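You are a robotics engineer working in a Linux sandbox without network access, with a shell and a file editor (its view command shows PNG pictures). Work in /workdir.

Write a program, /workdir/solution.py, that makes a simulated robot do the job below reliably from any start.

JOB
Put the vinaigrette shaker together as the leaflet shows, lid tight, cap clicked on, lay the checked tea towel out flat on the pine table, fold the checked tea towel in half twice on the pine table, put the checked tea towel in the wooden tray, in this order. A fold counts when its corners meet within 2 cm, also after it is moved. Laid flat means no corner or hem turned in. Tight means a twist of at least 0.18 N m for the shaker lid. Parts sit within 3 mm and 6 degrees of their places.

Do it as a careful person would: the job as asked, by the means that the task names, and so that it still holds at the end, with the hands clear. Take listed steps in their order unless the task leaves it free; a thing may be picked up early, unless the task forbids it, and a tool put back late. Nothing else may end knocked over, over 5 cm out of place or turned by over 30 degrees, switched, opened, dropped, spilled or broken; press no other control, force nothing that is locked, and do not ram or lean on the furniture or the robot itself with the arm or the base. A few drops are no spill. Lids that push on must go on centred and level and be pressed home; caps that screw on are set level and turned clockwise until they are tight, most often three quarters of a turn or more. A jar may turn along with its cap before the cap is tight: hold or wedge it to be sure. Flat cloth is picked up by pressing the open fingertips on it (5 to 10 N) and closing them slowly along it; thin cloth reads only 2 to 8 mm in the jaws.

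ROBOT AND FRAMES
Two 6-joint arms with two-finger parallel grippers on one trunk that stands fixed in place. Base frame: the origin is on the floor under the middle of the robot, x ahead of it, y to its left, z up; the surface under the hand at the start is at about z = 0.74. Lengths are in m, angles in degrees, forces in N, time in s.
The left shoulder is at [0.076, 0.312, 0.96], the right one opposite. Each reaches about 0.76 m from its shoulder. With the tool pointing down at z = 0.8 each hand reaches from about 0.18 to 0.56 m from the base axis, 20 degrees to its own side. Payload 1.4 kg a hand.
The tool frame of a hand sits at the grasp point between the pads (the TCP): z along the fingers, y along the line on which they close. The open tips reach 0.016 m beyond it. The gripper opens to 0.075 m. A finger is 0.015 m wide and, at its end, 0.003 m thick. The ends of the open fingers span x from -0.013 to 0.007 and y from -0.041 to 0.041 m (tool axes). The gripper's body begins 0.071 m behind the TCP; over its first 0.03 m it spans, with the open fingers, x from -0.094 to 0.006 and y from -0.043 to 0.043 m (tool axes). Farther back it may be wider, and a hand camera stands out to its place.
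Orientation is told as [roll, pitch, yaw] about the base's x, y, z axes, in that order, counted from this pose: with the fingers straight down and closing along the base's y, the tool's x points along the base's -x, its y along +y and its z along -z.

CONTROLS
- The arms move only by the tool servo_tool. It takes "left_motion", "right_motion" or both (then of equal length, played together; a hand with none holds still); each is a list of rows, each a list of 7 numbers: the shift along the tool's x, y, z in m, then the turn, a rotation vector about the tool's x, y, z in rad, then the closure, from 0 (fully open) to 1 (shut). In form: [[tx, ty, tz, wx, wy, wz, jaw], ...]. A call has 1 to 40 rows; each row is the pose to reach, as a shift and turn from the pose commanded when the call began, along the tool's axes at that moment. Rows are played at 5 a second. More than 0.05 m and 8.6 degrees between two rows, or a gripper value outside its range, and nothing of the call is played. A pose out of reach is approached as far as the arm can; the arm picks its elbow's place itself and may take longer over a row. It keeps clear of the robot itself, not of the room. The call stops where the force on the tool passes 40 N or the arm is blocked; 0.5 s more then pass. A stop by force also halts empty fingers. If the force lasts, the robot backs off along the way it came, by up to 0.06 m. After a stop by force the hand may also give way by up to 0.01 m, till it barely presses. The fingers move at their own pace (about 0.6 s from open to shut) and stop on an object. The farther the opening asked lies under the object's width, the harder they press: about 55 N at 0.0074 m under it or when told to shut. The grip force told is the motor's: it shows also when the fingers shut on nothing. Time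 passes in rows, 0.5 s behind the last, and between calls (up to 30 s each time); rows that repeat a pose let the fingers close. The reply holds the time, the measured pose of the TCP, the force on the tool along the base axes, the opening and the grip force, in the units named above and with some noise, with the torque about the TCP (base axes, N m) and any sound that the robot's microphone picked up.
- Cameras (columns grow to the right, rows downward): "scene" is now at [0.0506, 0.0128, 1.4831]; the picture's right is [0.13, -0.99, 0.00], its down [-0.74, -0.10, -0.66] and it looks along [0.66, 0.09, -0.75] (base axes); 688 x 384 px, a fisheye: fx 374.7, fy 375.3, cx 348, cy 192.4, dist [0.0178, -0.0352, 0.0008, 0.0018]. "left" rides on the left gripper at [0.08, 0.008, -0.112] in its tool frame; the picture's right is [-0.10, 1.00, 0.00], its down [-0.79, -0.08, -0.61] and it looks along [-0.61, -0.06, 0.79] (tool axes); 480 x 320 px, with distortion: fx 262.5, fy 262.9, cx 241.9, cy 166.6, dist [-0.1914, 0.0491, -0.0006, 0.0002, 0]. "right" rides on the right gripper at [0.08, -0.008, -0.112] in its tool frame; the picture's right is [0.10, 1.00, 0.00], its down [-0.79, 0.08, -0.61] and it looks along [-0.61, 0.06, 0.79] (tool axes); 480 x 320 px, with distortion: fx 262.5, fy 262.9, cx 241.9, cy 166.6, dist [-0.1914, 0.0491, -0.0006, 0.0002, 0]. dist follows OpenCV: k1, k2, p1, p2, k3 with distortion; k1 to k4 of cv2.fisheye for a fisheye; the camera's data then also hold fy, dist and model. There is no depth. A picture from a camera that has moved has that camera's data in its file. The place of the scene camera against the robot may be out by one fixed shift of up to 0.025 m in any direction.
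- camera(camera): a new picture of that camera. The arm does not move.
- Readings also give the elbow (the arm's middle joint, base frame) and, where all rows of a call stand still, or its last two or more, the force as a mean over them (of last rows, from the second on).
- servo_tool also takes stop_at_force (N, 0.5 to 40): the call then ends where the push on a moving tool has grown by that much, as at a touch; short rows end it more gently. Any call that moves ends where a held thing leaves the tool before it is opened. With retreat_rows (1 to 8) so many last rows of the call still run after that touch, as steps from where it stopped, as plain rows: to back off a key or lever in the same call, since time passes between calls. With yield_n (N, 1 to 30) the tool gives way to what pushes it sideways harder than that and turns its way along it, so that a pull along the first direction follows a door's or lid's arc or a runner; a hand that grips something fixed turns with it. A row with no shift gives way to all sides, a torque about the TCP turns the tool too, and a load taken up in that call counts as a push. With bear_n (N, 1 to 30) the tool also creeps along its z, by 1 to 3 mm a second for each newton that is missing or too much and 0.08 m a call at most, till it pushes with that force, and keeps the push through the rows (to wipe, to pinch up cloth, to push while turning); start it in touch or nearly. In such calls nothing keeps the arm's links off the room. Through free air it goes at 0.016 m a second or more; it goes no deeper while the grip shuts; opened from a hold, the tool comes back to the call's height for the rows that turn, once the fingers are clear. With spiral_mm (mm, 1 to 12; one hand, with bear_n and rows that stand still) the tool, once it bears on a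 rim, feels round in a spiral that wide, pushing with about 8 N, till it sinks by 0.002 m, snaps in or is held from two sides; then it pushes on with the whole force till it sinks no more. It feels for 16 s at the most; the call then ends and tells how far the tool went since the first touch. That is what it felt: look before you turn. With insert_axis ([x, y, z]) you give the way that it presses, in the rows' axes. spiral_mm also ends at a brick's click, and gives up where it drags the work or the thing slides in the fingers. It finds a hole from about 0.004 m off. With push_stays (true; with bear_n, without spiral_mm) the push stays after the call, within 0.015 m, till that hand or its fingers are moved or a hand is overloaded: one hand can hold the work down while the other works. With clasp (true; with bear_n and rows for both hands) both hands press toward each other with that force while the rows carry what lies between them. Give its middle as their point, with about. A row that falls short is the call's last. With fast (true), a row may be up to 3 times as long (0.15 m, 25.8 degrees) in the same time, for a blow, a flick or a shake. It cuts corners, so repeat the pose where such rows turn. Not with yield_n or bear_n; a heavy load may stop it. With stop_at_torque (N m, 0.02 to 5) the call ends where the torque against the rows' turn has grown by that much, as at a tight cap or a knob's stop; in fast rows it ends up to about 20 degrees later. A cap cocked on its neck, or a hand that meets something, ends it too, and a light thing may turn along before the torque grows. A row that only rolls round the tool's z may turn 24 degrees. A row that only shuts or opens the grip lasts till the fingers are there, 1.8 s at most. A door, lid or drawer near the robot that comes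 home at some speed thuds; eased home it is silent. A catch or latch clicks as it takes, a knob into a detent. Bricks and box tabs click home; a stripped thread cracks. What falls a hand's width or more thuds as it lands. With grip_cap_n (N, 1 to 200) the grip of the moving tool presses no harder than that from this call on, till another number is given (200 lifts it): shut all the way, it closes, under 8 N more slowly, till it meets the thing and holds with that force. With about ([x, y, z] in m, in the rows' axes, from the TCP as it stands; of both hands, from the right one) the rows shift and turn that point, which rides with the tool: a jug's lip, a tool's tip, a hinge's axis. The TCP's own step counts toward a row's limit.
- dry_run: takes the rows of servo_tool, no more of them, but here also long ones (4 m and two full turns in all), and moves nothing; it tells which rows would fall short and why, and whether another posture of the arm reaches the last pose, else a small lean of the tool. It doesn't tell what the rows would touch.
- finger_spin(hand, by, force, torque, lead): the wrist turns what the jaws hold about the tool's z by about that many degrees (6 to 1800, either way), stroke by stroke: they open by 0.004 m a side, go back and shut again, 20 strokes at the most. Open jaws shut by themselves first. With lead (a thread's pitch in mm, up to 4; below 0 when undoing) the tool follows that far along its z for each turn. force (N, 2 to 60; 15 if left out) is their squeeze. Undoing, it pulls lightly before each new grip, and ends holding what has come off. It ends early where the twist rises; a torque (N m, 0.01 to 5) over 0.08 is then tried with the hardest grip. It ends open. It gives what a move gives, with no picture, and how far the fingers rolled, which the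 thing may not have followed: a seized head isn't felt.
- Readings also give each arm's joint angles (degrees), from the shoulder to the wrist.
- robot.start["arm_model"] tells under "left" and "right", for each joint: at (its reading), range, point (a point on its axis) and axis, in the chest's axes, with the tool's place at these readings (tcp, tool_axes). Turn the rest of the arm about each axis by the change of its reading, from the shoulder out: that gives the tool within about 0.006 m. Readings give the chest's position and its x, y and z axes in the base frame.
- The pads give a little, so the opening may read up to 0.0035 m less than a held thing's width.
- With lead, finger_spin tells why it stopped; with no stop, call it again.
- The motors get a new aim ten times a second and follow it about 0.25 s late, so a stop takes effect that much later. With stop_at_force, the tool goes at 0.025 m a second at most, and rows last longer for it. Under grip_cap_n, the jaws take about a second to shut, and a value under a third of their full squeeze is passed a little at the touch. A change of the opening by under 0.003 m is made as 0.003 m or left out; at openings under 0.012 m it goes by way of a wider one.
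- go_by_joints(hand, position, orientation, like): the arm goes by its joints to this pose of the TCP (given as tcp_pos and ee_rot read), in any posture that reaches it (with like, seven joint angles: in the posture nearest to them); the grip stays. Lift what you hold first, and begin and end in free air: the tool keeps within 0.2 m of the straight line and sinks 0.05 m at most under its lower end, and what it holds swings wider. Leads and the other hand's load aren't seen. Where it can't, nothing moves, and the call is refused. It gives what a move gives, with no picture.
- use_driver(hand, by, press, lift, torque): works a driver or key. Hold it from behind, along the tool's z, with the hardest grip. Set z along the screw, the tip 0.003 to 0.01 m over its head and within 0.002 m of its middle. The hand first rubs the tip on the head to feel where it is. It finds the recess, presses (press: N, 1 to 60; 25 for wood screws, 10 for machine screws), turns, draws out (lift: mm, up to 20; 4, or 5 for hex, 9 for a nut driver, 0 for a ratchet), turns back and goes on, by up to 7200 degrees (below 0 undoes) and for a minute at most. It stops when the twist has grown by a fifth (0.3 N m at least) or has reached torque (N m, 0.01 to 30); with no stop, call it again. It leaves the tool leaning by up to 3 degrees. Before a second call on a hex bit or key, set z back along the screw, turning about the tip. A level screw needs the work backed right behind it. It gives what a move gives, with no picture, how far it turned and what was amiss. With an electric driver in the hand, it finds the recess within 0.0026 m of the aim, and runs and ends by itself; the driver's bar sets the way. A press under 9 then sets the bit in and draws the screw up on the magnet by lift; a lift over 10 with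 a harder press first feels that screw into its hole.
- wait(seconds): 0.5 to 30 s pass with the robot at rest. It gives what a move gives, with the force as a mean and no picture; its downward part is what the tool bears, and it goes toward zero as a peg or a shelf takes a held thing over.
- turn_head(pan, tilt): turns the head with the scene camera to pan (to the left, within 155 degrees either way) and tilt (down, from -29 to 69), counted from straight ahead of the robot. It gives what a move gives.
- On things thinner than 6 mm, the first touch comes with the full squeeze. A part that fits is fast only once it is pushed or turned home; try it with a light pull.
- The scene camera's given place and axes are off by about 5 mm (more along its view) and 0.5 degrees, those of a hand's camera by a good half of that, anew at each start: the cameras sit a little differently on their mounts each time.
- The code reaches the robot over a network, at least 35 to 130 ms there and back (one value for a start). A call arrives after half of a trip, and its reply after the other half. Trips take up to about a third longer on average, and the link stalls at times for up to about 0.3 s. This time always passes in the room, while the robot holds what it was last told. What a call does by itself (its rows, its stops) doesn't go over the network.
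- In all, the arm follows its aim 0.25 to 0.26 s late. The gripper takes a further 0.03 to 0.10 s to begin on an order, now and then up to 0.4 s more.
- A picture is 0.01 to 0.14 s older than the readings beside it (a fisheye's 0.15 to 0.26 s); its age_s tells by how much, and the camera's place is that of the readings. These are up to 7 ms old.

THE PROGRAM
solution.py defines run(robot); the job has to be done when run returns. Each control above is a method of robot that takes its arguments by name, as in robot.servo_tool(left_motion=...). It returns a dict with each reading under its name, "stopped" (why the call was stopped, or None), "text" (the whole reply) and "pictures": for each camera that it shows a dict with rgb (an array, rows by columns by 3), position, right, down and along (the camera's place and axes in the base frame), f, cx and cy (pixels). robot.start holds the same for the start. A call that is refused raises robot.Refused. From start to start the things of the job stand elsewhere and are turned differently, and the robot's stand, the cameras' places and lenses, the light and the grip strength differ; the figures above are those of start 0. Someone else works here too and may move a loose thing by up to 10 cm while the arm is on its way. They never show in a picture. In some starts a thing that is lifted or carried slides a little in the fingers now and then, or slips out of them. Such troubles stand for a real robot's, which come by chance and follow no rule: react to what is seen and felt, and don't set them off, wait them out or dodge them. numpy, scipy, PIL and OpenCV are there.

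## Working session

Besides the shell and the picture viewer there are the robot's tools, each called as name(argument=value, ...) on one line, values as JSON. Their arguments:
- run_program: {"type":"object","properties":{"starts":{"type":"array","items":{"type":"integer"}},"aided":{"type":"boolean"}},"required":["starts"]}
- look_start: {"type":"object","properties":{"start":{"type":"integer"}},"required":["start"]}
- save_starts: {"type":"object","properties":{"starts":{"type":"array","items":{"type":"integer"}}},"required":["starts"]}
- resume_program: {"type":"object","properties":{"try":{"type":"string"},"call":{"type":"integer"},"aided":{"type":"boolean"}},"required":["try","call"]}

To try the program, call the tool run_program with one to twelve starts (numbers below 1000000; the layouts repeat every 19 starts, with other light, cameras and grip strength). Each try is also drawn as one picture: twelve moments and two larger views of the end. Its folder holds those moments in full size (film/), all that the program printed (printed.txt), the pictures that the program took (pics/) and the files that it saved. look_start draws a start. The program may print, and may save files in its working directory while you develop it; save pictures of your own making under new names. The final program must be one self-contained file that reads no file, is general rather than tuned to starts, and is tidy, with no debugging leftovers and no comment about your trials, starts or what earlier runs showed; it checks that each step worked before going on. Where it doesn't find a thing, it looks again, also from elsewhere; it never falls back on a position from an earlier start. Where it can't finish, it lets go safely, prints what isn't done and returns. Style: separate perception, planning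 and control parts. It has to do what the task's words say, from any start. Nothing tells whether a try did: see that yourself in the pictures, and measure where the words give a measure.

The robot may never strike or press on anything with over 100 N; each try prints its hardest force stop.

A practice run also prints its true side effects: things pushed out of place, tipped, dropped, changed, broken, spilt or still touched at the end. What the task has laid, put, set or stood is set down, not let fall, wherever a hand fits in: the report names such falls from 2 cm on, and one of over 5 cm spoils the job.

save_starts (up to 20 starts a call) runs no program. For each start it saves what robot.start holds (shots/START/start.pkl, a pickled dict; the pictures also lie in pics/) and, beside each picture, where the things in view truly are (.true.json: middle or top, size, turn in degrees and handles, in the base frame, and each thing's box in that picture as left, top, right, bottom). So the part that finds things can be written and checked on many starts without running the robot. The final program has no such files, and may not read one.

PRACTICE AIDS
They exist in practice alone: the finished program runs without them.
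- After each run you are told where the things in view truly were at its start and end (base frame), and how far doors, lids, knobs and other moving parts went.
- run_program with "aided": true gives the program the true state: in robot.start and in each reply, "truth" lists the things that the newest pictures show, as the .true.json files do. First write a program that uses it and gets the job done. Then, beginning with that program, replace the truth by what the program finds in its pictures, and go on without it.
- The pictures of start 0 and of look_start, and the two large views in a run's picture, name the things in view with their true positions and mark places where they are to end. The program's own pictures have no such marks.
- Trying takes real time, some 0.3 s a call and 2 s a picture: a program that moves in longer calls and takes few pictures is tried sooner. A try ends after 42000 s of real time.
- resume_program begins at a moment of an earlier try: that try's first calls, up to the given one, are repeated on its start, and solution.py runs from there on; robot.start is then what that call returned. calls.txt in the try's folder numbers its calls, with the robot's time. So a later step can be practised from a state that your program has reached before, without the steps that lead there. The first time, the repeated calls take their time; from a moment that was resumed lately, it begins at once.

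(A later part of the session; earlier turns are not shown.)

run_program(starts=[269,272,273,275,276,277,279,280,282,284,285,286], aided=true)

```text
start 269: the program ran to its end; ended at 1224 s after 580 calls; force stops 0; side effects: none; picture: runs/144_start269/film.png
truly, at the start (base frame, m): vinaigrette shaker middle [0.383, 0.075, 0.8], turned 28.0 degrees; strainer insert middle [0.372, 0.317, 0.754], turned -95.0 degrees; shaker lid middle [0.294, 0.274, 0.766], turned 91.0 degrees; spout cap middle [0.286, 0.131, 0.748], turned -99.0 degrees; checked tea towel middle [0.397, -0.12, 0.766], its own corners [[0.423, -0.182, 0.741], [0.279, -0.088, 0.741], [0.319, -0.183, 0.746], [0.595, -0.111, 0.741]], 15% lying open; pine table top [0.535, -0.1, 0.74], turned -90.0 degrees; linen tray top [0.35, -0.468, 0.745], turned -90.0 degrees; prep board middle [0.355, 0.25, 0.743], turned -90.0 degrees; wooden tray middle [0.35, -0.468, 0.755], turned -90.0 degrees
truly, at the end (base frame, m): vinaigrette shaker middle [0.38, 0.453, 0.8], turned 114.0 degrees; shaker lid middle [0.38, 0.453, 0.862], turned 121.0 degrees; spout cap middle [0.38, 0.453, 0.878], turned -9.0 degrees; checked tea towel middle [0.357, -0.47, 0.748], its own corners [[0.48, -0.392, 0.753], [0.479, -0.395, 0.755], [0.484, -0.399, 0.746], [0.483, -0.401, 0.748]], 25% lying open; pine table top [0.535, -0.1, 0.74], turned -90.0 degrees; linen tray top [0.35, -0.468, 0.745], turned -90.0 degrees; wooden tray middle [0.35, -0.468, 0.755], turned -90.0 degrees; prep board middle [0.361, 0.261, 0.743], turned -92.0 degrees
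[272] shaker 563 lid[0.38, 0.453, 0.862]t0y121 cap[0.38, 0.453, 0.878]t0y-9
[273] board [0, -33] 0
[289] board [0, -1] -3
[354] TROUBLE 734 the left hand has no hold on the towel ['lay_out', 'drape', 'carry']
[386] flat 806 -1 2 [1 1 1 9] [498 356 494 351] [613 605] 1.0 0.754
[400] balance left 2 0.0022
[414] balance right 2 0.0022
[428] checked 902 [[366 360] [248 250]] 6 -6 near [7 5] far [6 2] z [6 4 2 3]
[485] over [18 13] [-8 9] [-1 1] drag [0 -4] [[-3 -5] [-8 -17] [-3 -12]] z [1 7 19 27] max 29
[487] over [18 13] [-6 9] [-1 1] drag [-5 -7] [[-2 -6] [-6 -17] [-1 -13]] z [1 10 20 28] max 30
[494] over [14 19] [-5 1] [-2 3] drag [-2 3] [[1 0] [-5 -15] [0 -10]] z [1 6 18 27] max 28
[496] over [14 19] [-5 4] [-1 1] drag [-6 -1] [[0 -1] [-5 -16] [-1 -10]] z [1 6 18 27] max 28
[505] checked 1067 [[189 204] [253 253]] 14 2 [[1 0] [-7 -7] [-4 -5]] z [1 4 11 12] max 14
[509] corners [[-1 -3] [-8 -10] [-3 -8] [2 -2] [1 -3]] 10
[551] shut 0.0039 [[1 -1] [-8 -8] [-4 -6]] z [1 3 10 11] max 14
[559] checked 1182 [[186 190] [256 258]] 8 -95 [[2 -1] [-7 -5] [-4 -5]] z [6 8 13 15] max 11
[559] in tray -8
[563] corners [[-1 -6] [-2 -7] [3 -8]] 6
[564] board [0, 31] -3
[580] board [4, 11] 0
The job is done.
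real 2761 calls 580

start 272: the program ran to its end; ended at 1218 s after 575 calls; force stops 0; side effects: none; picture: runs/144_start272/film.png
truly, at the start (base frame, m): vinaigrette shaker middle [0.508, 0.12, 0.767], turned 39.0 degrees; strainer insert middle [0.455, 0.32, 0.754], turned -33.0 degrees; shaker lid middle [0.29, 0.324, 0.766], turned -97.0 degrees; spout cap middle [0.221, 0.067, 0.748], turned 73.0 degrees; checked tea towel middle [0.349, -0.117, 0.767], its own corners [[0.371, -0.176, 0.741], [0.233, -0.066, 0.741], [0.272, -0.164, 0.75], [0.537, -0.09, 0.741]], 16% lying open; pine table top [0.535, -0.1, 0.74], turned -90.0 degrees; linen tray top [0.353, -0.488, 0.745], turned -108.0 degrees; prep board middle [0.346, 0.282, 0.743], turned -97.0 degrees
truly, at the end (base frame, m): vinaigrette shaker middle [0.376, 0.452, 0.8], turned 159.0 degrees; shaker lid middle [0.376, 0.452, 0.862], turned -166.0 degrees; spout cap middle [0.376, 0.452, 0.878], turned -21.0 degrees; checked tea towel middle [0.355, -0.492, 0.75], its own corners [[0.288, -0.364, 0.746], [0.299, -0.355, 0.746], [0.293, -0.364, 0.753], [0.292, -0.365, 0.754]], 26% lying open; pine table top [0.535, -0.1, 0.74], turned -90.0 degrees; linen tray top [0.353, -0.488, 0.745], turned -108.0 degrees; wooden tray middle [0.353, -0.488, 0.755], turned -108.0 degrees; prep board middle [0.346, 0.282, 0.743], turned -97.0 degrees
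[280] shaker 572 lid[0.376, 0.452, 0.862]t0y-166 cap[0.376, 0.452, 0.878]t0y-21
[281] board [-1, -10] -1
[399] flat 841 1 0 [6 1 1 1] [495 353 496 356] [610 609] 0.99 0.748
[414] balance left -1 0.0023
[429] balance right -1 0.0023
[443] checked 937 [[361 361] [247 249]] 4 -6 near [-4 -2] far [-4 -7] z [9 5 1 2]
[498] over [18 13] [2 5] [-21 12] drag [-9 -1] [[-18 9] [-2 14] [-4 12]] z [1 1 15 27] max 30
[505] over [19 16] [12 -3] [-1 1] drag [-19 6] [[-15 6] [3 5] [-1 6]] z [1 1 14 26] max 29
[507] over [19 16] [7 -2] [-1 1] drag [-15 5] [[-15 6] [2 6] [-5 8]] z [1 1 13 26] max 27
[516] checked 1097 [[186 188] [250 246]] 7 -7 [[-15 3] [1 3] [-7 3]] z [1 1 8 9] max 17
[520] corners [[-18 2] [-19 4] [-11 2] [-17 5] [-18 6]] 8
[562] shut 0.0046 [[-15 4] [1 4] [-7 7]] z [1 1 7 7] max 17
[570] checked 1207 [[192 190] [254 244]] 13 -117 [[-13 6] [-2 4] [-1 4]] z [6 6 13 14] max 15
[570] in tray -4
[574] corners [[8 0] [-6 8] [6 5]] 16
[575] board [-1, -1] -1
The job is done.
real 2893 calls 575

start 273: the program ran to its end; ended at 1758 s after 723 calls; force stops 0; side effects: none; picture: runs/144_start273/film.png
truly, at the start (base frame, m): vinaigrette shaker middle [0.412, 0.199, 0.807], turned 68.0 degrees; strainer insert middle [0.397, 0.331, 0.754], turned -109.0 degrees; shaker lid middle [0.308, 0.271, 0.766], turned 86.0 degrees; spout cap middle [0.28, 0.192, 0.753], turned -58.0 degrees; checked tea towel middle [0.34, -0.112, 0.767], its own corners [[0.363, -0.171, 0.741], [0.219, -0.064, 0.741], [0.258, -0.162, 0.745], [0.501, -0.062, 0.741]], 16% lying open; pine table top [0.535, -0.1, 0.74], turned -90.0 degrees; linen tray top [0.331, -0.417, 0.745], turned -102.0 degrees; prep board middle [0.312, 0.282, 0.743], turned -100.0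 degrees; wooden tray middle [0.331, -0.417, 0.755], turned -102.0 degrees
truly, at the end (base frame, m): vinaigrette shaker middle [0.375, 0.452, 0.8], turned -84.0 degrees; shaker lid middle [0.375, 0.452, 0.862], turned -129.0 degrees; spout cap middle [0.375, 0.452, 0.878], turned 59.0 degrees; checked tea towel middle [0.586, 0.107, 0.764], its own corners [[0.488, 0.18, 0.749], [0.603, 0.152, 0.756], [0.608, 0.206, 0.75], [0.597, 0.065, 0.741]], 15% lying open; pine table top [0.535, -0.1, 0.74], turned -90.0 degrees; linen tray top [0.331, -0.417, 0.745], turned -102.0 degrees; wooden tray middle [0.331, -0.417, 0.755], turned -102.0 degrees; prep board middle [0.317, 0.318, 0.743], turned -100.0 degrees
[157] TROUBLE 339 stopped in row 1 (left hand): the held thing left  ['travel', 'follow', 'play']
[265] shaker 573 lid[0.375, 0.452, 0.862]t0y-129 cap[0.375, 0.452, 0.878]t0y59
[266] board [2, -36] -2
[283] board [2, -4] -2
[512] TROUBLE 1178 the towel does not come taut between the hands ['stretch']
[539] TROUBLE 1262 the right hand has no hold on the towel ['trail', 'carry', 'check_grips']
Stopped, as time. Not done: lay the towel out flat; fold the towel twice; put the towel in the tray; slide the board back to its place.
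real 4359 calls 723

start 275: the program ran to its end; ended at 1239 s after 612 calls; force stops 0; side effects: none; picture: runs/144_start275/film.png
truly, at the start (base frame, m): vinaigrette shaker middle [0.513, 0.185, 0.8], turned -138.0 degrees; strainer insert middle [0.443, 0.354, 0.754], turned 168.0 degrees; shaker lid middle [0.257, 0.418, 0.765], turned -116.0 degrees; spout cap middle [0.306, 0.14, 0.748], turned -28.0 degrees; checked tea towel middle [0.383, -0.037, 0.763], its own corners [[0.408, -0.098, 0.741], [0.269, 0.015, 0.741], [0.307, -0.087, 0.75], [0.577, -0.024, 0.741]], 17% lying open; pine table top [0.535, 0.0, 0.74], turned -90.0 degrees; linen tray top [0.328, -0.369, 0.745], turned -92.0 degrees; prep board middle [0.355, 0.338, 0.743], turned -97.0 degrees; wooden tray middle [0.328, -0.369, 0.755], turned -92.0 degrees
truly, at the end (base frame, m): vinaigrette shaker middle [0.307, 0.541, 0.8], turned 17.0 degrees; shaker lid middle [0.307, 0.541, 0.862], turned -121.0 degrees; spout cap middle [0.307, 0.541, 0.878], turned 59.0 degrees; checked tea towel middle [0.325, -0.367, 0.748], its own corners [[0.216, -0.269, 0.746], [0.215, -0.268, 0.748], [0.219, -0.266, 0.749], [0.217, -0.269, 0.753]], 26% lying open; pine table top [0.535, 0.0, 0.74], turned -90.0 degrees; linen tray top [0.328, -0.369, 0.745], turned -92.0 degrees; wooden tray middle [0.328, -0.369, 0.755], turned -92.0 degrees; prep board middle [0.353, 0.352, 0.743], turned -96.0 degrees
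[108] TROUBLE 227 the bottle with the strainer is no longer where it ['bring', 'carry']
[255] TROUBLE 520 stopped in row 7 (left hand): the held thing left  ['bring', 'pick', 'straight']
[319] shaker 646 lid[0.307, 0.541, 0.862]t0y-121 cap[0.307, 0.541, 0.878]t0y59
[320] board [-1, -51] -1
[336] board [3, -7] -7
[436] flat 882 1 0 [1 7 4 1] [495 355 479 355] [612 594] 0.99 0.751
[450] balance left -2 0.0022
[461] balance right 0 0.002
[475] checked 965 [[362 360] [249 249]] 4 -7 near [2 4] far [-1 -2] z [2 1 1 13]
[527] over [18 13] [-1 2] [-1 1] drag [-7 0] [[-3 2] [-1 6] [2 7]] z [2 7 15 22] max 21
[536] checked 1088 [[181 181] [248 249]] 10 1 [[-3 1] [-4 5] [-3 4]] z [1 2 4 10] max 10
[540] corners [[-5 1] [-9 4] [-6 3] [-3 2] [-4 4]] 5
[582] shut 0.0035 [[-4 1] [-5 7] [-3 6]] z [1 2 3 10] max 11
[590] checked 1202 [[191 180] [253 252]] 4 -96 [[-1 -1] [-3 3] [0 1]] z [6 8 9 13] max 7
[590] in tray -10
[594] corners [[6 -2] [2 2] [9 -1]] 7
[595] board [3, 42] -7
[612] board [-1, 14] -1
The job is done.
real 2672 calls 612

start 276: the program ran to its end; ended at 1173 s after 576 calls; force stops 0; side effects: none; picture: runs/144_start276/film.png
truly, at the start (base frame, m): vinaigrette shaker middle [0.458, 0.108, 0.8], turned -180.0 degrees; strainer insert middle [0.391, 0.342, 0.752], turned 60.0 degrees; shaker lid middle [0.251, 0.28, 0.766], turned 120.0 degrees; spout cap middle [0.321, 0.061, 0.748], turned -24.0 degrees; checked tea towel middle [0.406, -0.083, 0.765], its own corners [[0.442, -0.136, 0.741], [0.28, -0.06, 0.742], [0.319, -0.151, 0.741], [0.585, -0.033, 0.741]], 16% lying open; pine table top [0.535, -0.1, 0.74], turned -90.0 degrees; linen tray top [0.348, -0.493, 0.745], turned -86.0 degrees; prep board middle [0.355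, 0.25, 0.743], turned -90.0 degrees; wooden tray middle [0.348, -0.493, 0.755], turned -86.0 degrees
truly, at the end (base frame, m): vinaigrette shaker middle [0.377, 0.452, 0.8], turned -54.0 degrees; shaker lid middle [0.377, 0.452, 0.862], turned 171.0 degrees; spout cap middle [0.377, 0.452, 0.878], turned 27.0 degrees; checked tea towel middle [0.342, -0.479, 0.749], its own corners [[0.238, -0.39, 0.759], [0.238, -0.39, 0.769], [0.232, -0.392, 0.773], [0.228, -0.394, 0.773]], 25% lying open; pine table top [0.535, -0.1, 0.74], turned -90.0 degrees; linen tray top [0.348, -0.493, 0.745], turned -86.0 degrees; wooden tray middle [0.348, -0.493, 0.755], turned -86.0 degrees; prep board middle [0.357, 0.264, 0.743], turned -88.0 degrees
[210] TROUBLE 430 the cap is no longer where it was ['bring', 'pick', 'grasp']
[275] shaker 556 lid[0.377, 0.452, 0.862]t0y171 cap[0.377, 0.452, 0.878]t0y27
[276] board [-2, -17] 0
[292] board [2, -1] -3
[428] flat 866 1 0 [5 2 4 1] [496 353 499 355] [612 610] 0.99 0.748
[441] balance left 0 0.0021
[456] balance right 0 0.0021
[470] checked 961 [[362 360] [249 248]] 5 -4 near [-2 -2] far [-3 -3] z [6 1 1 2]
[524] over [18 13] [3 0] [-1 1] drag [-13 1] [[-6 1] [6 -5] [3 2]] z [1 1 22 37] max 37
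[533] checked 1085 [[182 185] [252 256]] 6 -1 [[-8 1] [-1 -6] [-3 -7]] z [1 1 5 12] max 14
[537] corners [[-7 -9] [-13 1] [-8 -8] [-9 3] [-10 3]] 11
[563] shut 0.0024 [[-8 1] [-2 -5] [-2 -7]] z [1 1 5 12] max 15
[571] checked 1161 [[191 171] [252 251]] 18 -93 [[0 0] [2 -6] [4 -10]] z [19 29 33 33] max 18
[571] in tray 0
[575] corners [[17 -19] [9 -6] [10 -10]] 16
[576] board [2, 14] -3
The job is done.
real 2615 calls 576

start 277: the program ran to its end; ended at 1265 s after 614 calls; force stops 0; side effects: none; picture: runs/144_start277/film.png
truly, at the start (base frame, m): vinaigrette shaker middle [0.38, 0.198, 0.807], turned 29.0 degrees; strainer insert middle [0.457, 0.336, 0.753], turned 102.0 degrees; shaker lid middle [0.321, 0.326, 0.766], turned 98.0 degrees; spout cap middle [0.302, 0.161, 0.755], turned 169.0 degrees; checked tea towel middle [0.365, -0.093, 0.767], its own corners [[0.377, -0.157, 0.741], [0.25, -0.033, 0.741], [0.262, -0.141, 0.741], [0.549, -0.107, 0.741]], 16% lying open; pine table top [0.535, -0.1, 0.74], turned -90.0 degrees; linen tray top [0.321, -0.473, 0.745], turned -95.0 degrees; prep board middle [0.355, 0.248, 0.743], turned -86.0 degrees
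truly, at the end (base frame, m): vinaigrette shaker middle [0.378, 0.451, 0.8], turned 95.0 degrees; shaker lid middle [0.378, 0.451, 0.862], turned 71.0 degrees; spout cap middle [0.378, 0.451, 0.878], turned -122.0 degrees; checked tea towel middle [0.322, -0.46, 0.749], its own corners [[0.45, -0.388, 0.753], [0.449, -0.396, 0.754], [0.45, -0.391, 0.746], [0.45, -0.391, 0.748]], 26% lying open; pine table top [0.535, -0.1, 0.74], turned -90.0 degrees; linen tray top [0.321, -0.473, 0.745], turned -95.0 degrees; wooden tray middle [0.321, -0.473, 0.755], turned -95.0 degrees; prep board middle [0.356, 0.264, 0.743], turned -83.0 degrees
[250] shaker 495 lid[0.378, 0.451, 0.862]t0y71 cap[0.378, 0.451, 0.878]t0y-122
[251] board [-1, -36] 1
[267] board [3, 4] -5
[421] flat 875 -1 2 [1 1 6 10] [496 357 494 351] [615 601] 0.99 0.751
[434] balance left -1 0.0022
[447] balance right 0 0.0021
[461] checked 968 [[369 362] [248 252]] 7 -3 near [12 5] far [10 1] z [7 3 1 2]
[528] over [18 13] [6 8] [-1 1] drag [-9 -3] [[3 -2] [5 -7] [19 -6]] z [1 13 23 37] max 41
[530] over [18 13] [0 7] [-1 1] drag [-3 -2] [[4 -2] [0 -6] [13 -5]] z [1 13 23 37] max 39
[539] checked 1118 [[185 196] [252 252]] 10 -6 [[1 0] [-3 -1] [9 3]] z [1 3 7 9] max 13
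[543] corners [[-4 -1] [-7 -4] [4 2] [-3 0] [-4 -1]] 13
[585] shut 0.0043 [[2 0] [-3 -2] [9 2]] z [1 2 7 9] max 13
[593] checked 1226 [[183 188] [253 253]] 8 -99 [[0 0] [-3 0] [5 0]] z [6 8 13 14] max 9
[593] in tray -1
[597] corners [[3 -3] [1 -4] [10 -1]] 9
[598] board [3, 39] -5
[614] board [3, 15] -2
The job is done.
real 3116 calls 614

start 279: the program ran to its end; ended at 1741 s after 781 calls; force stops 0; side effects: none; picture: runs/144_start279/film.png
truly, at the start (base frame, m): vinaigrette shaker middle [0.437, 0.268, 0.807], turned -147.0 degrees; strainer insert middle [0.399, 0.439, 0.753], turned 103.0 degrees; shaker lid middle [0.306, 0.414, 0.766], turned -23.0 degrees; spout cap middle [0.327, 0.159, 0.748], turned -173.0 degrees; checked tea towel middle [0.364, -0.018, 0.769], its own corners [[0.379, -0.076, 0.741], [0.249, 0.04, 0.741], [0.273, -0.06, 0.753], [0.561, -0.004, 0.741]], 16% lying open; pine table top [0.535, 0.0, 0.74], turned -90.0 degrees; linen tray top [0.329, -0.378, 0.745], turned -81.0 degrees; prep board middle [0.355, 0.35, 0.743], turned -90.0 degrees; wooden tray middle [0.329, -0.378, 0.755], turned -81.0 degrees
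truly, at the end (base frame, m): vinaigrette shaker middle [0.306, 0.544, 0.8], turned -82.0 degrees; shaker lid middle [0.306, 0.544, 0.862], turned -62.0 degrees; spout cap middle [0.306, 0.544, 0.878], turned -99.0 degrees; checked tea towel middle [0.296, 0.061, 0.746], its own corners [[0.313, 0.286, 0.741], [0.482, -0.117, 0.741], [0.216, -0.223, 0.757], [0.236, 0.216, 0.741]], 56% lying open; pine table top [0.535, 0.0, 0.74], turned -90.0 degrees; linen tray top [0.329, -0.378, 0.745], turned -81.0 degrees; wooden tray middle [0.329, -0.378, 0.755], turned -81.0 degrees; prep board middle [0.356, 0.389, 0.743], turned -86.0 degrees
[246] shaker 485 lid[0.306, 0.544, 0.862]t0y-62 cap[0.306, 0.544, 0.878]t0y-99
[247] board [0, -43] 0
[263] board [0, -3] -3
[416] flat 832 -1 2 [4 8 3 7] [491 355 493 356] [605 610] 1.0 0.748
[429] balance left -4 0.0022
[440] balance right 0 0.0025
[454] checked 928 [[361 360] [249 251]] 12 -2 near [11 17] far [5 5] z [2 1 2 21]
[510] over [18 13] [-10 -2] [-1 1] drag [0 3] [[1 -2] [16 -6] [26 7]] z [1 3 17 35] max 44
[512] over [18 13] [32 -3] [-2 2] drag [-39 3] [[0 -2] [25 -5] [35 7]] z [1 3 16 34] max 49
[514] over [18 13] [-20 -2] [-1 1] drag [13 3] [[1 -2] [6 -6] [17 6]] z [1 4 16 35] max 39
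[521] over [6 12] [1 -27] [-28 48] drag [-11 27] [[-6 -5] [14 -4] [25 8]] z [1 3 17 35] max 47
[528] over [7 4] [13 -24] [-50 42] drag [-23 24] [[-30 2] [-15 -4] [-4 9]] z [1 1 16 35] max 44
[530] over [7 4] [-15 -3] [-2 2] drag [6 2] [[-29 1] [-18 -5] [-7 7]] z [1 1 17 35] max 41
[532] over [7 4] [21 -22] [-42 40] drag [-30 21] [[-29 0] [-3 -5] [7 8]] z [1 1 19 38] max 52
[539] over [21 -4] [5 -28] [-32 52] drag [-15 27] [[-29 0] [-14 -7] [-3 5]] z [1 2 17 35] max 42
[541] over [21 -4] [10 -26] [-46 48] drag [-18 25] [[-29 0] [-16 -7] [-5 5]] z [1 3 16 35] max 40
[543] over [21 -4] [6 -27] [-45 51] drag [-16 26] [[-29 0] [-19 -7] [-7 5]] z [1 2 16 35] max 40
[552] checked 1149 [[183 178] [251 258]] 8 -3 [[-29 -2] [-22 -7] [-14 8]] z [1 1 7 11] max 29
[556] corners [[-16 4] [-32 -8] [-16 0] [-28 -6] [-70 -59]] 78
[556] TROUBLE 1160 the corners of the second fold do not meet ['check_corners', '<lambda>', 'judge']
[561] board [0, -3] -3
[582] TROUBLE 1231 the towel is not where it was ['take_corners']
Stopped, as time. Not done: lay the towel out flat; fold the towel twice; put the towel in the tray; slide the board back to its place.
real 4555 calls 781

start 280: the program ran to its end; ended at 1374 s after 664 calls; force stops 0; side effects: none; picture: runs/144_start280/film.png
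truly, at the start (base frame, m): vinaigrette shaker middle [0.465, 0.147, 0.807], turned 35.0 degrees; strainer insert middle [0.414, 0.263, 0.754], turned -36.0 degrees; shaker lid middle [0.304, 0.223, 0.766], turned -93.0 degrees; spout cap middle [0.31, 0.013, 0.748], turned -18.0 degrees; checked tea towel middle [0.363, -0.129, 0.768], its own corners [[0.392, -0.19, 0.741], [0.242, -0.096, 0.741], [0.293, -0.183, 0.745], [0.542, -0.084, 0.741]], 16% lying open; pine table top [0.535, -0.15, 0.74], turned -90.0 degrees; linen tray top [0.32, -0.508, 0.745], turned -90.0 degrees; prep board middle [0.362, 0.185, 0.743], turned -93.0 degrees
truly, at the end (base frame, m): vinaigrette shaker middle [0.385, 0.399, 0.8], turned 100.0 degrees; shaker lid middle [0.385, 0.399, 0.862], turned -63.0 degrees; spout cap middle [0.385, 0.399, 0.878], turned 47.0 degrees; checked tea towel middle [0.332, -0.506, 0.749], its own corners [[0.221, -0.411, 0.746], [0.226, -0.407, 0.748], [0.225, -0.409, 0.754], [0.219, -0.414, 0.758]], 25% lying open; pine table top [0.535, -0.15, 0.74], turned -90.0 degrees; linen tray top [0.32, -0.508, 0.745], turned -90.0 degrees; wooden tray middle [0.32, -0.508, 0.755], turned -90.0 degrees; prep board middle [0.354, 0.199, 0.743], turned -88.0 degrees
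[129] TROUBLE 261 the lid catches on the rim ['slip_on']
[193] TROUBLE 394 the lid catches on the rim ['slip_on']
[371] shaker 745 lid[0.385, 0.399, 0.862]t0y-63 cap[0.385, 0.399, 0.878]t0y47
[372] board [1, -53] 0
[388] board [1, -1] -9
[490] flat 998 1 0 [5 6 1 3] [492 353 496 354] [612 603] 0.99 0.751
[502] balance left 0 0.0021
[515] balance right 2 0.0021
[529] checked 1091 [[361 359] [247 248]] 4 -5 near [0 -4] far [1 -5] z [9 1 3 5]
[588] over [18 13] [-4 5] [-11 18] drag [-7 -1] [[-10 10] [-3 15] [2 12]] z [1 8 27 36] max 37
[595] over [15 16] [2 1] [-7 15] drag [-12 1] [[-7 7] [4 11] [8 7]] z [1 8 28 36] max 37
[604] checked 1254 [[187 185] [251 251]] 9 -1 [[-7 8] [-1 6] [2 0]] z [1 3 6 11] max 14
[608] corners [[-1 -2] [-11 8] [-4 -2] [-1 0] [-8 14]] 14
[634] shut 0.0036 [[-7 7] [-1 5] [3 0]] z [1 3 6 10] max 14
[642] checked 1332 [[185 180] [253 252]] 5 -94 [[-4 5] [-2 4] [3 -2]] z [6 8 14 18] max 14
[642] in tray -3
[646] corners [[9 -4] [3 3] [8 -4]] 9
[647] board [1, 54] -9
[664] board [-7, 14] -3
The job is done.
real 2856 calls 664

start 282: the program ran to its end; ended at 1753 s after 847 calls; force stops 0; side effects: none; picture: runs/144_start282/film.png
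truly, at the start (base frame, m): vinaigrette shaker middle [0.387, -0.028, 0.8], turned 142.0 degrees; strainer insert middle [0.367, 0.234, 0.754], turned -14.0 degrees; shaker lid middle [0.485, 0.213, 0.764], turned -16.0 degrees; spout cap middle [0.331, 0.096, 0.755], turned 177.0 degrees; checked tea towel middle [0.419, -0.219, 0.763], its own corners [[0.443, -0.276, 0.741], [0.299, -0.169, 0.741], [0.334, -0.27, 0.749], [0.609, -0.188, 0.742]], 17% lying open; pine table top [0.535, -0.2, 0.74], turned -90.0 degrees; linen tray top [0.335, -0.552, 0.745], turned -80.0 degrees; prep board middle [0.353, 0.152, 0.743], turned -91.0 degrees; wooden tray middle [0.335, -0.552, 0.755], turned -80.0 degrees
truly, at the end (base frame, m): vinaigrette shaker middle [0.393, 0.347, 0.8], turned 116.0 degrees; shaker lid middle [0.393, 0.347, 0.862], turned -75.0 degrees; spout cap middle [0.393, 0.347, 0.878], turned -142.0 degrees; checked tea towel middle [0.553, 0.072, 0.762], its own corners [[0.492, 0.087, 0.741], [0.556, -0.082, 0.742], [0.632, -0.037, 0.743], [0.517, 0.052, 0.791]], 18% lying open; pine table top [0.535, -0.2, 0.74], turned -90.0 degrees; linen tray top [0.335, -0.552, 0.745], turned -80.0 degrees; wooden tray middle [0.335, -0.552, 0.755], turned -80.0 degrees; prep board middle [0.368, 0.206, 0.743], turned -91.0 degrees
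[253] shaker 493 lid[0.393, 0.347, 0.862]t0y-75 cap[0.393, 0.347, 0.878]t0y-142
[254] board [-2, -55] -1
[270] board [14, 1] -1
Stopped, as time. Not done: lay the towel out flat; fold the towel twice; put the towel in the tray; slide the board back to its place.
real 4053 calls 847

start 284: the program ran to its end; ended at 1213 s after 579 calls; force stops 0; side effects: none; picture: runs/144_start284/film.png
truly, at the start (base frame, m): vinaigrette shaker middle [0.419, 0.075, 0.807], turned 136.0 degrees; strainer insert middle [0.47, 0.217, 0.754], turned -52.0 degrees; shaker lid middle [0.308, 0.17, 0.766], turned 96.0 degrees; spout cap middle [0.291, -0.061, 0.748], turned 94.0 degrees; checked tea towel middle [0.359, -0.156, 0.766], its own corners [[0.372, -0.222, 0.741], [0.252, -0.096, 0.741], [0.272, -0.195, 0.744], [0.553, -0.144, 0.742]], 16% lying open; pine table top [0.535, -0.2, 0.74], turned -90.0 degrees; linen tray top [0.344, -0.56, 0.745], turned -75.0 degrees; prep board middle [0.355, 0.15, 0.743], turned -90.0 degrees; wooden tray middle [0.344, -0.56, 0.755], turned -75.0 degrees
truly, at the end (base frame, m): vinaigrette shaker middle [0.404, 0.349, 0.8], turned -135.0 degrees; shaker lid middle [0.404, 0.349, 0.862], turned 66.0 degrees; spout cap middle [0.404, 0.349, 0.878], turned -179.0 degrees; checked tea towel middle [0.345, -0.557, 0.749], its own corners [[0.221, -0.489, 0.746], [0.222, -0.485, 0.747], [0.211, -0.489, 0.748], [0.211, -0.494, 0.75]], 26% lying open; pine table top [0.535, -0.2, 0.74], turned -90.0 degrees; linen tray top [0.344, -0.56, 0.745], turned -75.0 degrees; wooden tray middle [0.344, -0.56, 0.755], turned -75.0 degrees
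[254] shaker 521 lid[0.404, 0.349, 0.862]t0y66 cap[0.404, 0.349, 0.878]t0y-179
[255] board [1, -55] 0
[270] board [13, 1] 0
[375] flat 789 1 0 [1 1 2 1] [497 355 497 355] [613 610] 0.99 0.751
[389] balance left 2 0.002
[406] balance right 1 0.002
[420] checked 899 [[363 360] [249 249]] 4 -7 near [0 -2] far [-1 -4] z [2 1 1 4]
[476] over [18 13] [-3 -6] [-8 5] drag [-10 5] [[-6 4] [-2 -4] [-3 -1]] z [1 1 21 32] max 32
[485] checked 1027 [[178 181] [257 255]] 28 -5 [[-7 3] [-5 -9] [-5 -7]] z [1 1 3 5] max 13
[489] corners [[-11 -7] [-12 -4] [-11 -5] [-1 6] [-9 11]] 13
[515] shut 0.002 [[-7 4] [-4 -9] [-2 -7]] z [1 1 3 5] max 13
[549] shut 0.0034 [[-7 3] [-5 -9] [-1 -7]] z [1 1 3 5] max 13
[558] checked 1172 [[197 186] [255 260]] 17 -79 [[-4 2] [-2 -10] [3 -11]] z [6 7 8 10] max 15
[558] in tray 0
[562] corners [[1 -14] [0 -13] [8 -14]] 8
[563] board [13, 56] 0
[579] board [5, 8] 0
The job is done.
real 2753 calls 579

start 285: the program ran to its end; ended at 1764 s after 811 calls; force stops 0; side effects: none; picture: runs/144_start285/film.png
truly, at the start (base frame, m): vinaigrette shaker middle [0.379, 0.209, 0.807], turned 16.0 degrees; strainer insert middle [0.478, 0.251, 0.754], turned 120.0 degrees; shaker lid middle [0.338, 0.304, 0.766], turned -9.0 degrees; spout cap middle [0.278, 0.161, 0.753], turned -159.0 degrees; checked tea towel middle [0.366, -0.056, 0.764], its own corners [[0.399, -0.111, 0.741], [0.241, -0.029, 0.741], [0.31, -0.112, 0.751], [0.552, -0.01, 0.741]], 16% lying open; pine table top [0.535, -0.1, 0.74], turned -90.0 degrees; linen tray top [0.347, -0.467, 0.745], turned -91.0 degrees; prep board middle [0.356, 0.25, 0.743], turned -92.0 degrees
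truly, at the end (base frame, m): vinaigrette shaker middle [0.378, 0.452, 0.8], turned 80.0 degrees; shaker lid middle [0.378, 0.452, 0.862], turned -40.0 degrees; spout cap middle [0.378, 0.452, 0.878], turned -37.0 degrees; checked tea towel middle [0.437, -0.065, 0.75], its own corners [[0.42, 0.016, 0.769], [0.445, 0.019, 0.761], [0.352, 0.06, 0.749], [0.372, 0.063, 0.766]], 29% lying open; pine table top [0.535, -0.1, 0.74], turned -90.0 degrees; linen tray top [0.347, -0.467, 0.745], turned -91.0 degrees; wooden tray middle [0.347, -0.467, 0.755], turned -91.0 degrees; prep board middle [0.356, 0.271, 0.743], turned -91.0 degrees
[254] shaker 528 lid[0.378, 0.452, 0.862]t0y-40 cap[0.378, 0.452, 0.878]t0y-37
[255] board [-1, -32] -2
[271] board [-1, -8] -2
[519] TROUBLE 1101 the left hand has no hold on the towel ['lay_out', 'stretch', 'abreast']
[701] flat 1514 -1 2 [5 2 3 12] [491 354 486 343] [604 596] 0.98 0.76
[714] balance left 2 0.0021
[727] balance right 1 0.0021
[741] checked 1603 [[375 364] [249 249]] 10 -8 near [10 10] far [25 2] z [19 1 6 10]
[804] TROUBLE 1739 the towel's far end does not lie down flat ['double_over', 'lay_lower_half']
Stopped, as time. Not done: fold the towel twice; put the towel in the tray; slide the board back to its place.
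real 4142 calls 811

start 286: the program ran to its end; ended at 1762 s after 822 calls; force stops 0; side effects: none; picture: runs/144_start286/film.png
truly, at the start (base frame, m): vinaigrette shaker middle [0.393, 0.081, 0.8], turned 98.0 degrees; strainer insert middle [0.446, 0.343, 0.754], turned -79.0 degrees; shaker lid middle [0.354, 0.296, 0.766], turned 171.0 degrees; spout cap middle [0.211, 0.14, 0.748], turned 157.0 degrees; checked tea towel middle [0.355, -0.118, 0.766], its own corners [[0.364, -0.182, 0.741], [0.237, -0.065, 0.741], [0.257, -0.157, 0.745], [0.544, -0.13, 0.741]], 17% lying open; pine table top [0.535, -0.1, 0.74], turned -90.0 degrees; linen tray top [0.325, -0.437, 0.745], turned -100.0 degrees; prep board middle [0.402, 0.265, 0.743], turned -97.0 degrees; wooden tray middle [0.325, -0.437, 0.755], turned -100.0 degrees
truly, at the end (base frame, m): vinaigrette shaker middle [0.378, 0.455, 0.8], turned 171.0 degrees; shaker lid middle [0.378, 0.455, 0.862], turned 142.0 degrees; spout cap middle [0.378, 0.455, 0.878], turned 107.0 degrees; checked tea towel middle [0.389, -0.03, 0.742], its own corners [[0.573, 0.21, 0.748], [0.541, -0.27, 0.754], [0.2, -0.255, 0.744], [0.234, 0.214, 0.76]], 96% lying open; pine table top [0.535, -0.1, 0.74], turned -90.0 degrees; linen tray top [0.325, -0.437, 0.745], turned -100.0 degrees; wooden tray middle [0.325, -0.437, 0.755], turned -100.0 degrees; prep board middle [0.406, 0.305, 0.743], turned -91.0 degrees
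[244] shaker 476 lid[0.378, 0.455, 0.862]t0y142 cap[0.378, 0.455, 0.878]t0y107
[245] board [-1, -40] -1
[261] board [3, 0] -7
[357] flat 711 1 0 [1 1 1 12] [498 354 489 353] [608 607] 0.99 0.752
[368] balance left 0 0.0023
[383] balance right -1 0.0021
[397] checked 798 [[363 360] [248 250]] 6 -7 near [-1 -2] far [-3 -5] z [1 1 4 13]
[433] TROUBLE not both False
[439] checked 871 [[362 362] [249 250]] 5 -9 near [-2 -2] far [-4 -5] z [1 1 7 11]
[498] over [18 13] [9 -10] [-1 1] drag [-17 10] [[-6 -2] [7 -14] [8 -6]] z [1 2 20 35] max 36
[500] over [18 13] [2 -10] [-1 1] drag [-8 9] [[-5 -2] [1 -14] [2 -6]] z [1 3 21 36] max 36
[509] checked 1006 [[169 183] [252 259]] 22 -4 [[-5 -2] [-1 -15] [-1 -16]] z [1 2 8 14] max 21
[513] corners [[-6 -14] [-8 -12] [-7 -15] [-9 6] [-10 7]] 18
[554] shut 0.0035 [[-6 0] [-2 -13] [2 -14]] z [1 2 9 13] max 19
[562] checked 1112 [[188 183] [257 262]] 9 -104 [[-2 -1] [1 -13] [10 -14]] z [6 8 13 16] max 20
[562] in tray 16
[562] TROUBLE 1112 the towel hangs over the tray's wall []
[567] board [3, 0] -7
Stopped, as time. Not done: lay the towel out flat; fold the towel twice; put the towel in the tray; slide the board back to its place.
real 4873 calls 822
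```

```bash
cd /workdir/dev; cp -r src src_bak_144; cat a11.py; timeout 200 python3 a11.py 144 2>&1 | cut -c1-420
```

```text
import re,glob,sys,numpy as np
norm=np.linalg.norm
rows=[]; g=0
def cs(l): return np.array([float(x) for x in re.findall(r'-?\d+',l.split(' ',2)[2])[:12]]).reshape(4,3)/1000
for d in sorted(f for p in sys.argv[1:] for f in glob.glob(f'/workdir/runs/{p}_*')):
    out=[]
    for l in open(d+'/trace.txt'):
        w=l.split()
        if len(w)<3: continue
        if w[1]=='pass': kind=w[3][0]; g+=1; out.append(' '+kind+('A' if w[2]=='1' else 'B')); k=0
        elif w[1]=='shown': kind='1'; g+=1; out.append(' S'); k=0
        elif w[1]=='laid': out.append(f'<{float(w[4])*100:.0f}>')
        elif w[1]=='patted': out.append('p')
        elif w[1]=='flat': out.append('FLAT')
        elif w[1]=='landed' and 'tuck' in w:
            v=[float(x) for x in w[w.index('tuck')+1:]]; rows.append([g,k,kind=='1']+v); k+=1; out.append(f'{v[0]:.0f},')
    print(d[-3:],''.join(out))
R=np.array(rows); np.save('/tmp/manner.npy',R)
for side in (-1,1):
    S=R[R[:,4]==side]; ok=S[:,3]<(5 if side<0 else 14); t=np.clip(S[:,3],0,60); print('side',side,len(S),ok.mean().round(2))
    for j,name in enumerate('lower flare lean pull pace run'.split(),5):
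        if j<S.shape[1]: print('  ',name,*[f'{v}: {ok[S[:,j]==v].mean():.2f} {t[S[:,j]==v].mean():.0f} ({(S[:,j]==v).sum()}) |' for v in np.unique(S[:,j])])
    print('   k',*[f'{v}: {ok[S[:,1]==v].mean():.2f} |' for v in np.unique(S[:,1])])
    prev=np.r_[False,ok[:-1]]; m=S[:,1]>0; print('   after ok',ok[m&prev].mean(),(m&prev).sum(),'after bad',ok[m&~prev].mean())
/workdir/dev/a11.py:24: RuntimeWarning: Mean of empty slice.
  prev=np.r_[False,ok[:-1]]; m=S[:,1]>0; print('   after ok',ok[m&prev].mean(),(m&prev).sum(),'after bad',ok[m&~prev].mean())
numpy/_core/_methods.py:144: RuntimeWarning: invalid value encountered in scalar divide
  ret = ret.dtype.type(ret / rcount)
269 <15> S<98>pp<100>FLAT
272 <16> S S S S3,<98><99>pp<99>FLAT
273 <16> S36,40,39,50,<64> S S S S<25><27><26> S S S S80,79,85,<75> S S S
275 <17> S2,<96>pp<99>FLAT
276 <16> S21,3,<84> aA4,<98>pp<99>FLAT
277 <16> S<46> S S2,<98>pp<99>FLAT
279 <16> S2,<90> aA7,<98><98>pp<100>FLAT<25><17> S S S42,114,33,73,<57> S S S71,1000,70,1000,<56>
280 <16> S S2,<97>pp<99>FLAT
282 <17> S2,<97><98>pp<99>pp<98> aA19,20,21,<97>pp<99>pp<98> bB3,<86> aA16,16,16,<97>pp<98>pp<96> aA13,<98>pp<97>pp<97> bB3,<92> S
284 <16> S1,<96><98>pp<99>FLAT
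285 <16> S1,<94><96>pp<97>pp<97> aA15,<98><99>pp<99>pp<97><99> aA<20> S67,64,33,57,<68> aA8,<97><98>pp<98>FLAT
286 <17> S0,<97>pp<99>FLAT<26> S<19> S<34> S S S72,1000,40,108,<64> aA7,<97> aB2,
side -1 31 0.32
   lower 0.0: 0.09 52 (11) | 0.02: 0.60 20 (15) | 0.025: 0.00 41 (5) |
   flare 0.0: 0.00 41 (5) | 0.05: 0.38 33 (26) |
   lean -35.0: 0.00 57 (5) | 0.0: 0.48 28 (21) | 30.0: 0.00 41 (5) |
   pull -25.0: 0.36 31 (25) | 25.0: 0.17 47 (6) |
   pace 3.0: 0.09 52 (11) | 5.0: 0.45 25 (20) |
   run 0.012: 0.00 57 (5) | 0.045: 0.38 30 (26) |
   k 0.0: 0.60 | 1.0: 0.17 | 2.0: 0.00 | 3.0: 0.00 |
   after ok nan 0 after bad 0.0625
side 1 18 0.44
   lower 0.0: 0.53 17 (15) | 0.025: 0.00 32 (3) |
   flare 0.0: 0.53 17 (15) | 0.05: 0.00 32 (3) |
   lean 0.0: 0.00 32 (3) | 30.0: 0.53 17 (15) |
   pull 0.0: 0.53 17 (15) | 25.0: 0.00 32 (3) |
   pace 3.0: 0.44 19 (18) |
   run 0.028: 0.00 32 (3) | 0.045: 0.53 17 (15) |
   k 0.0: 0.67 | 1.0: 0.00 | 2.0: 0.00 |
   after ok nan 0 after bad 0.0
```

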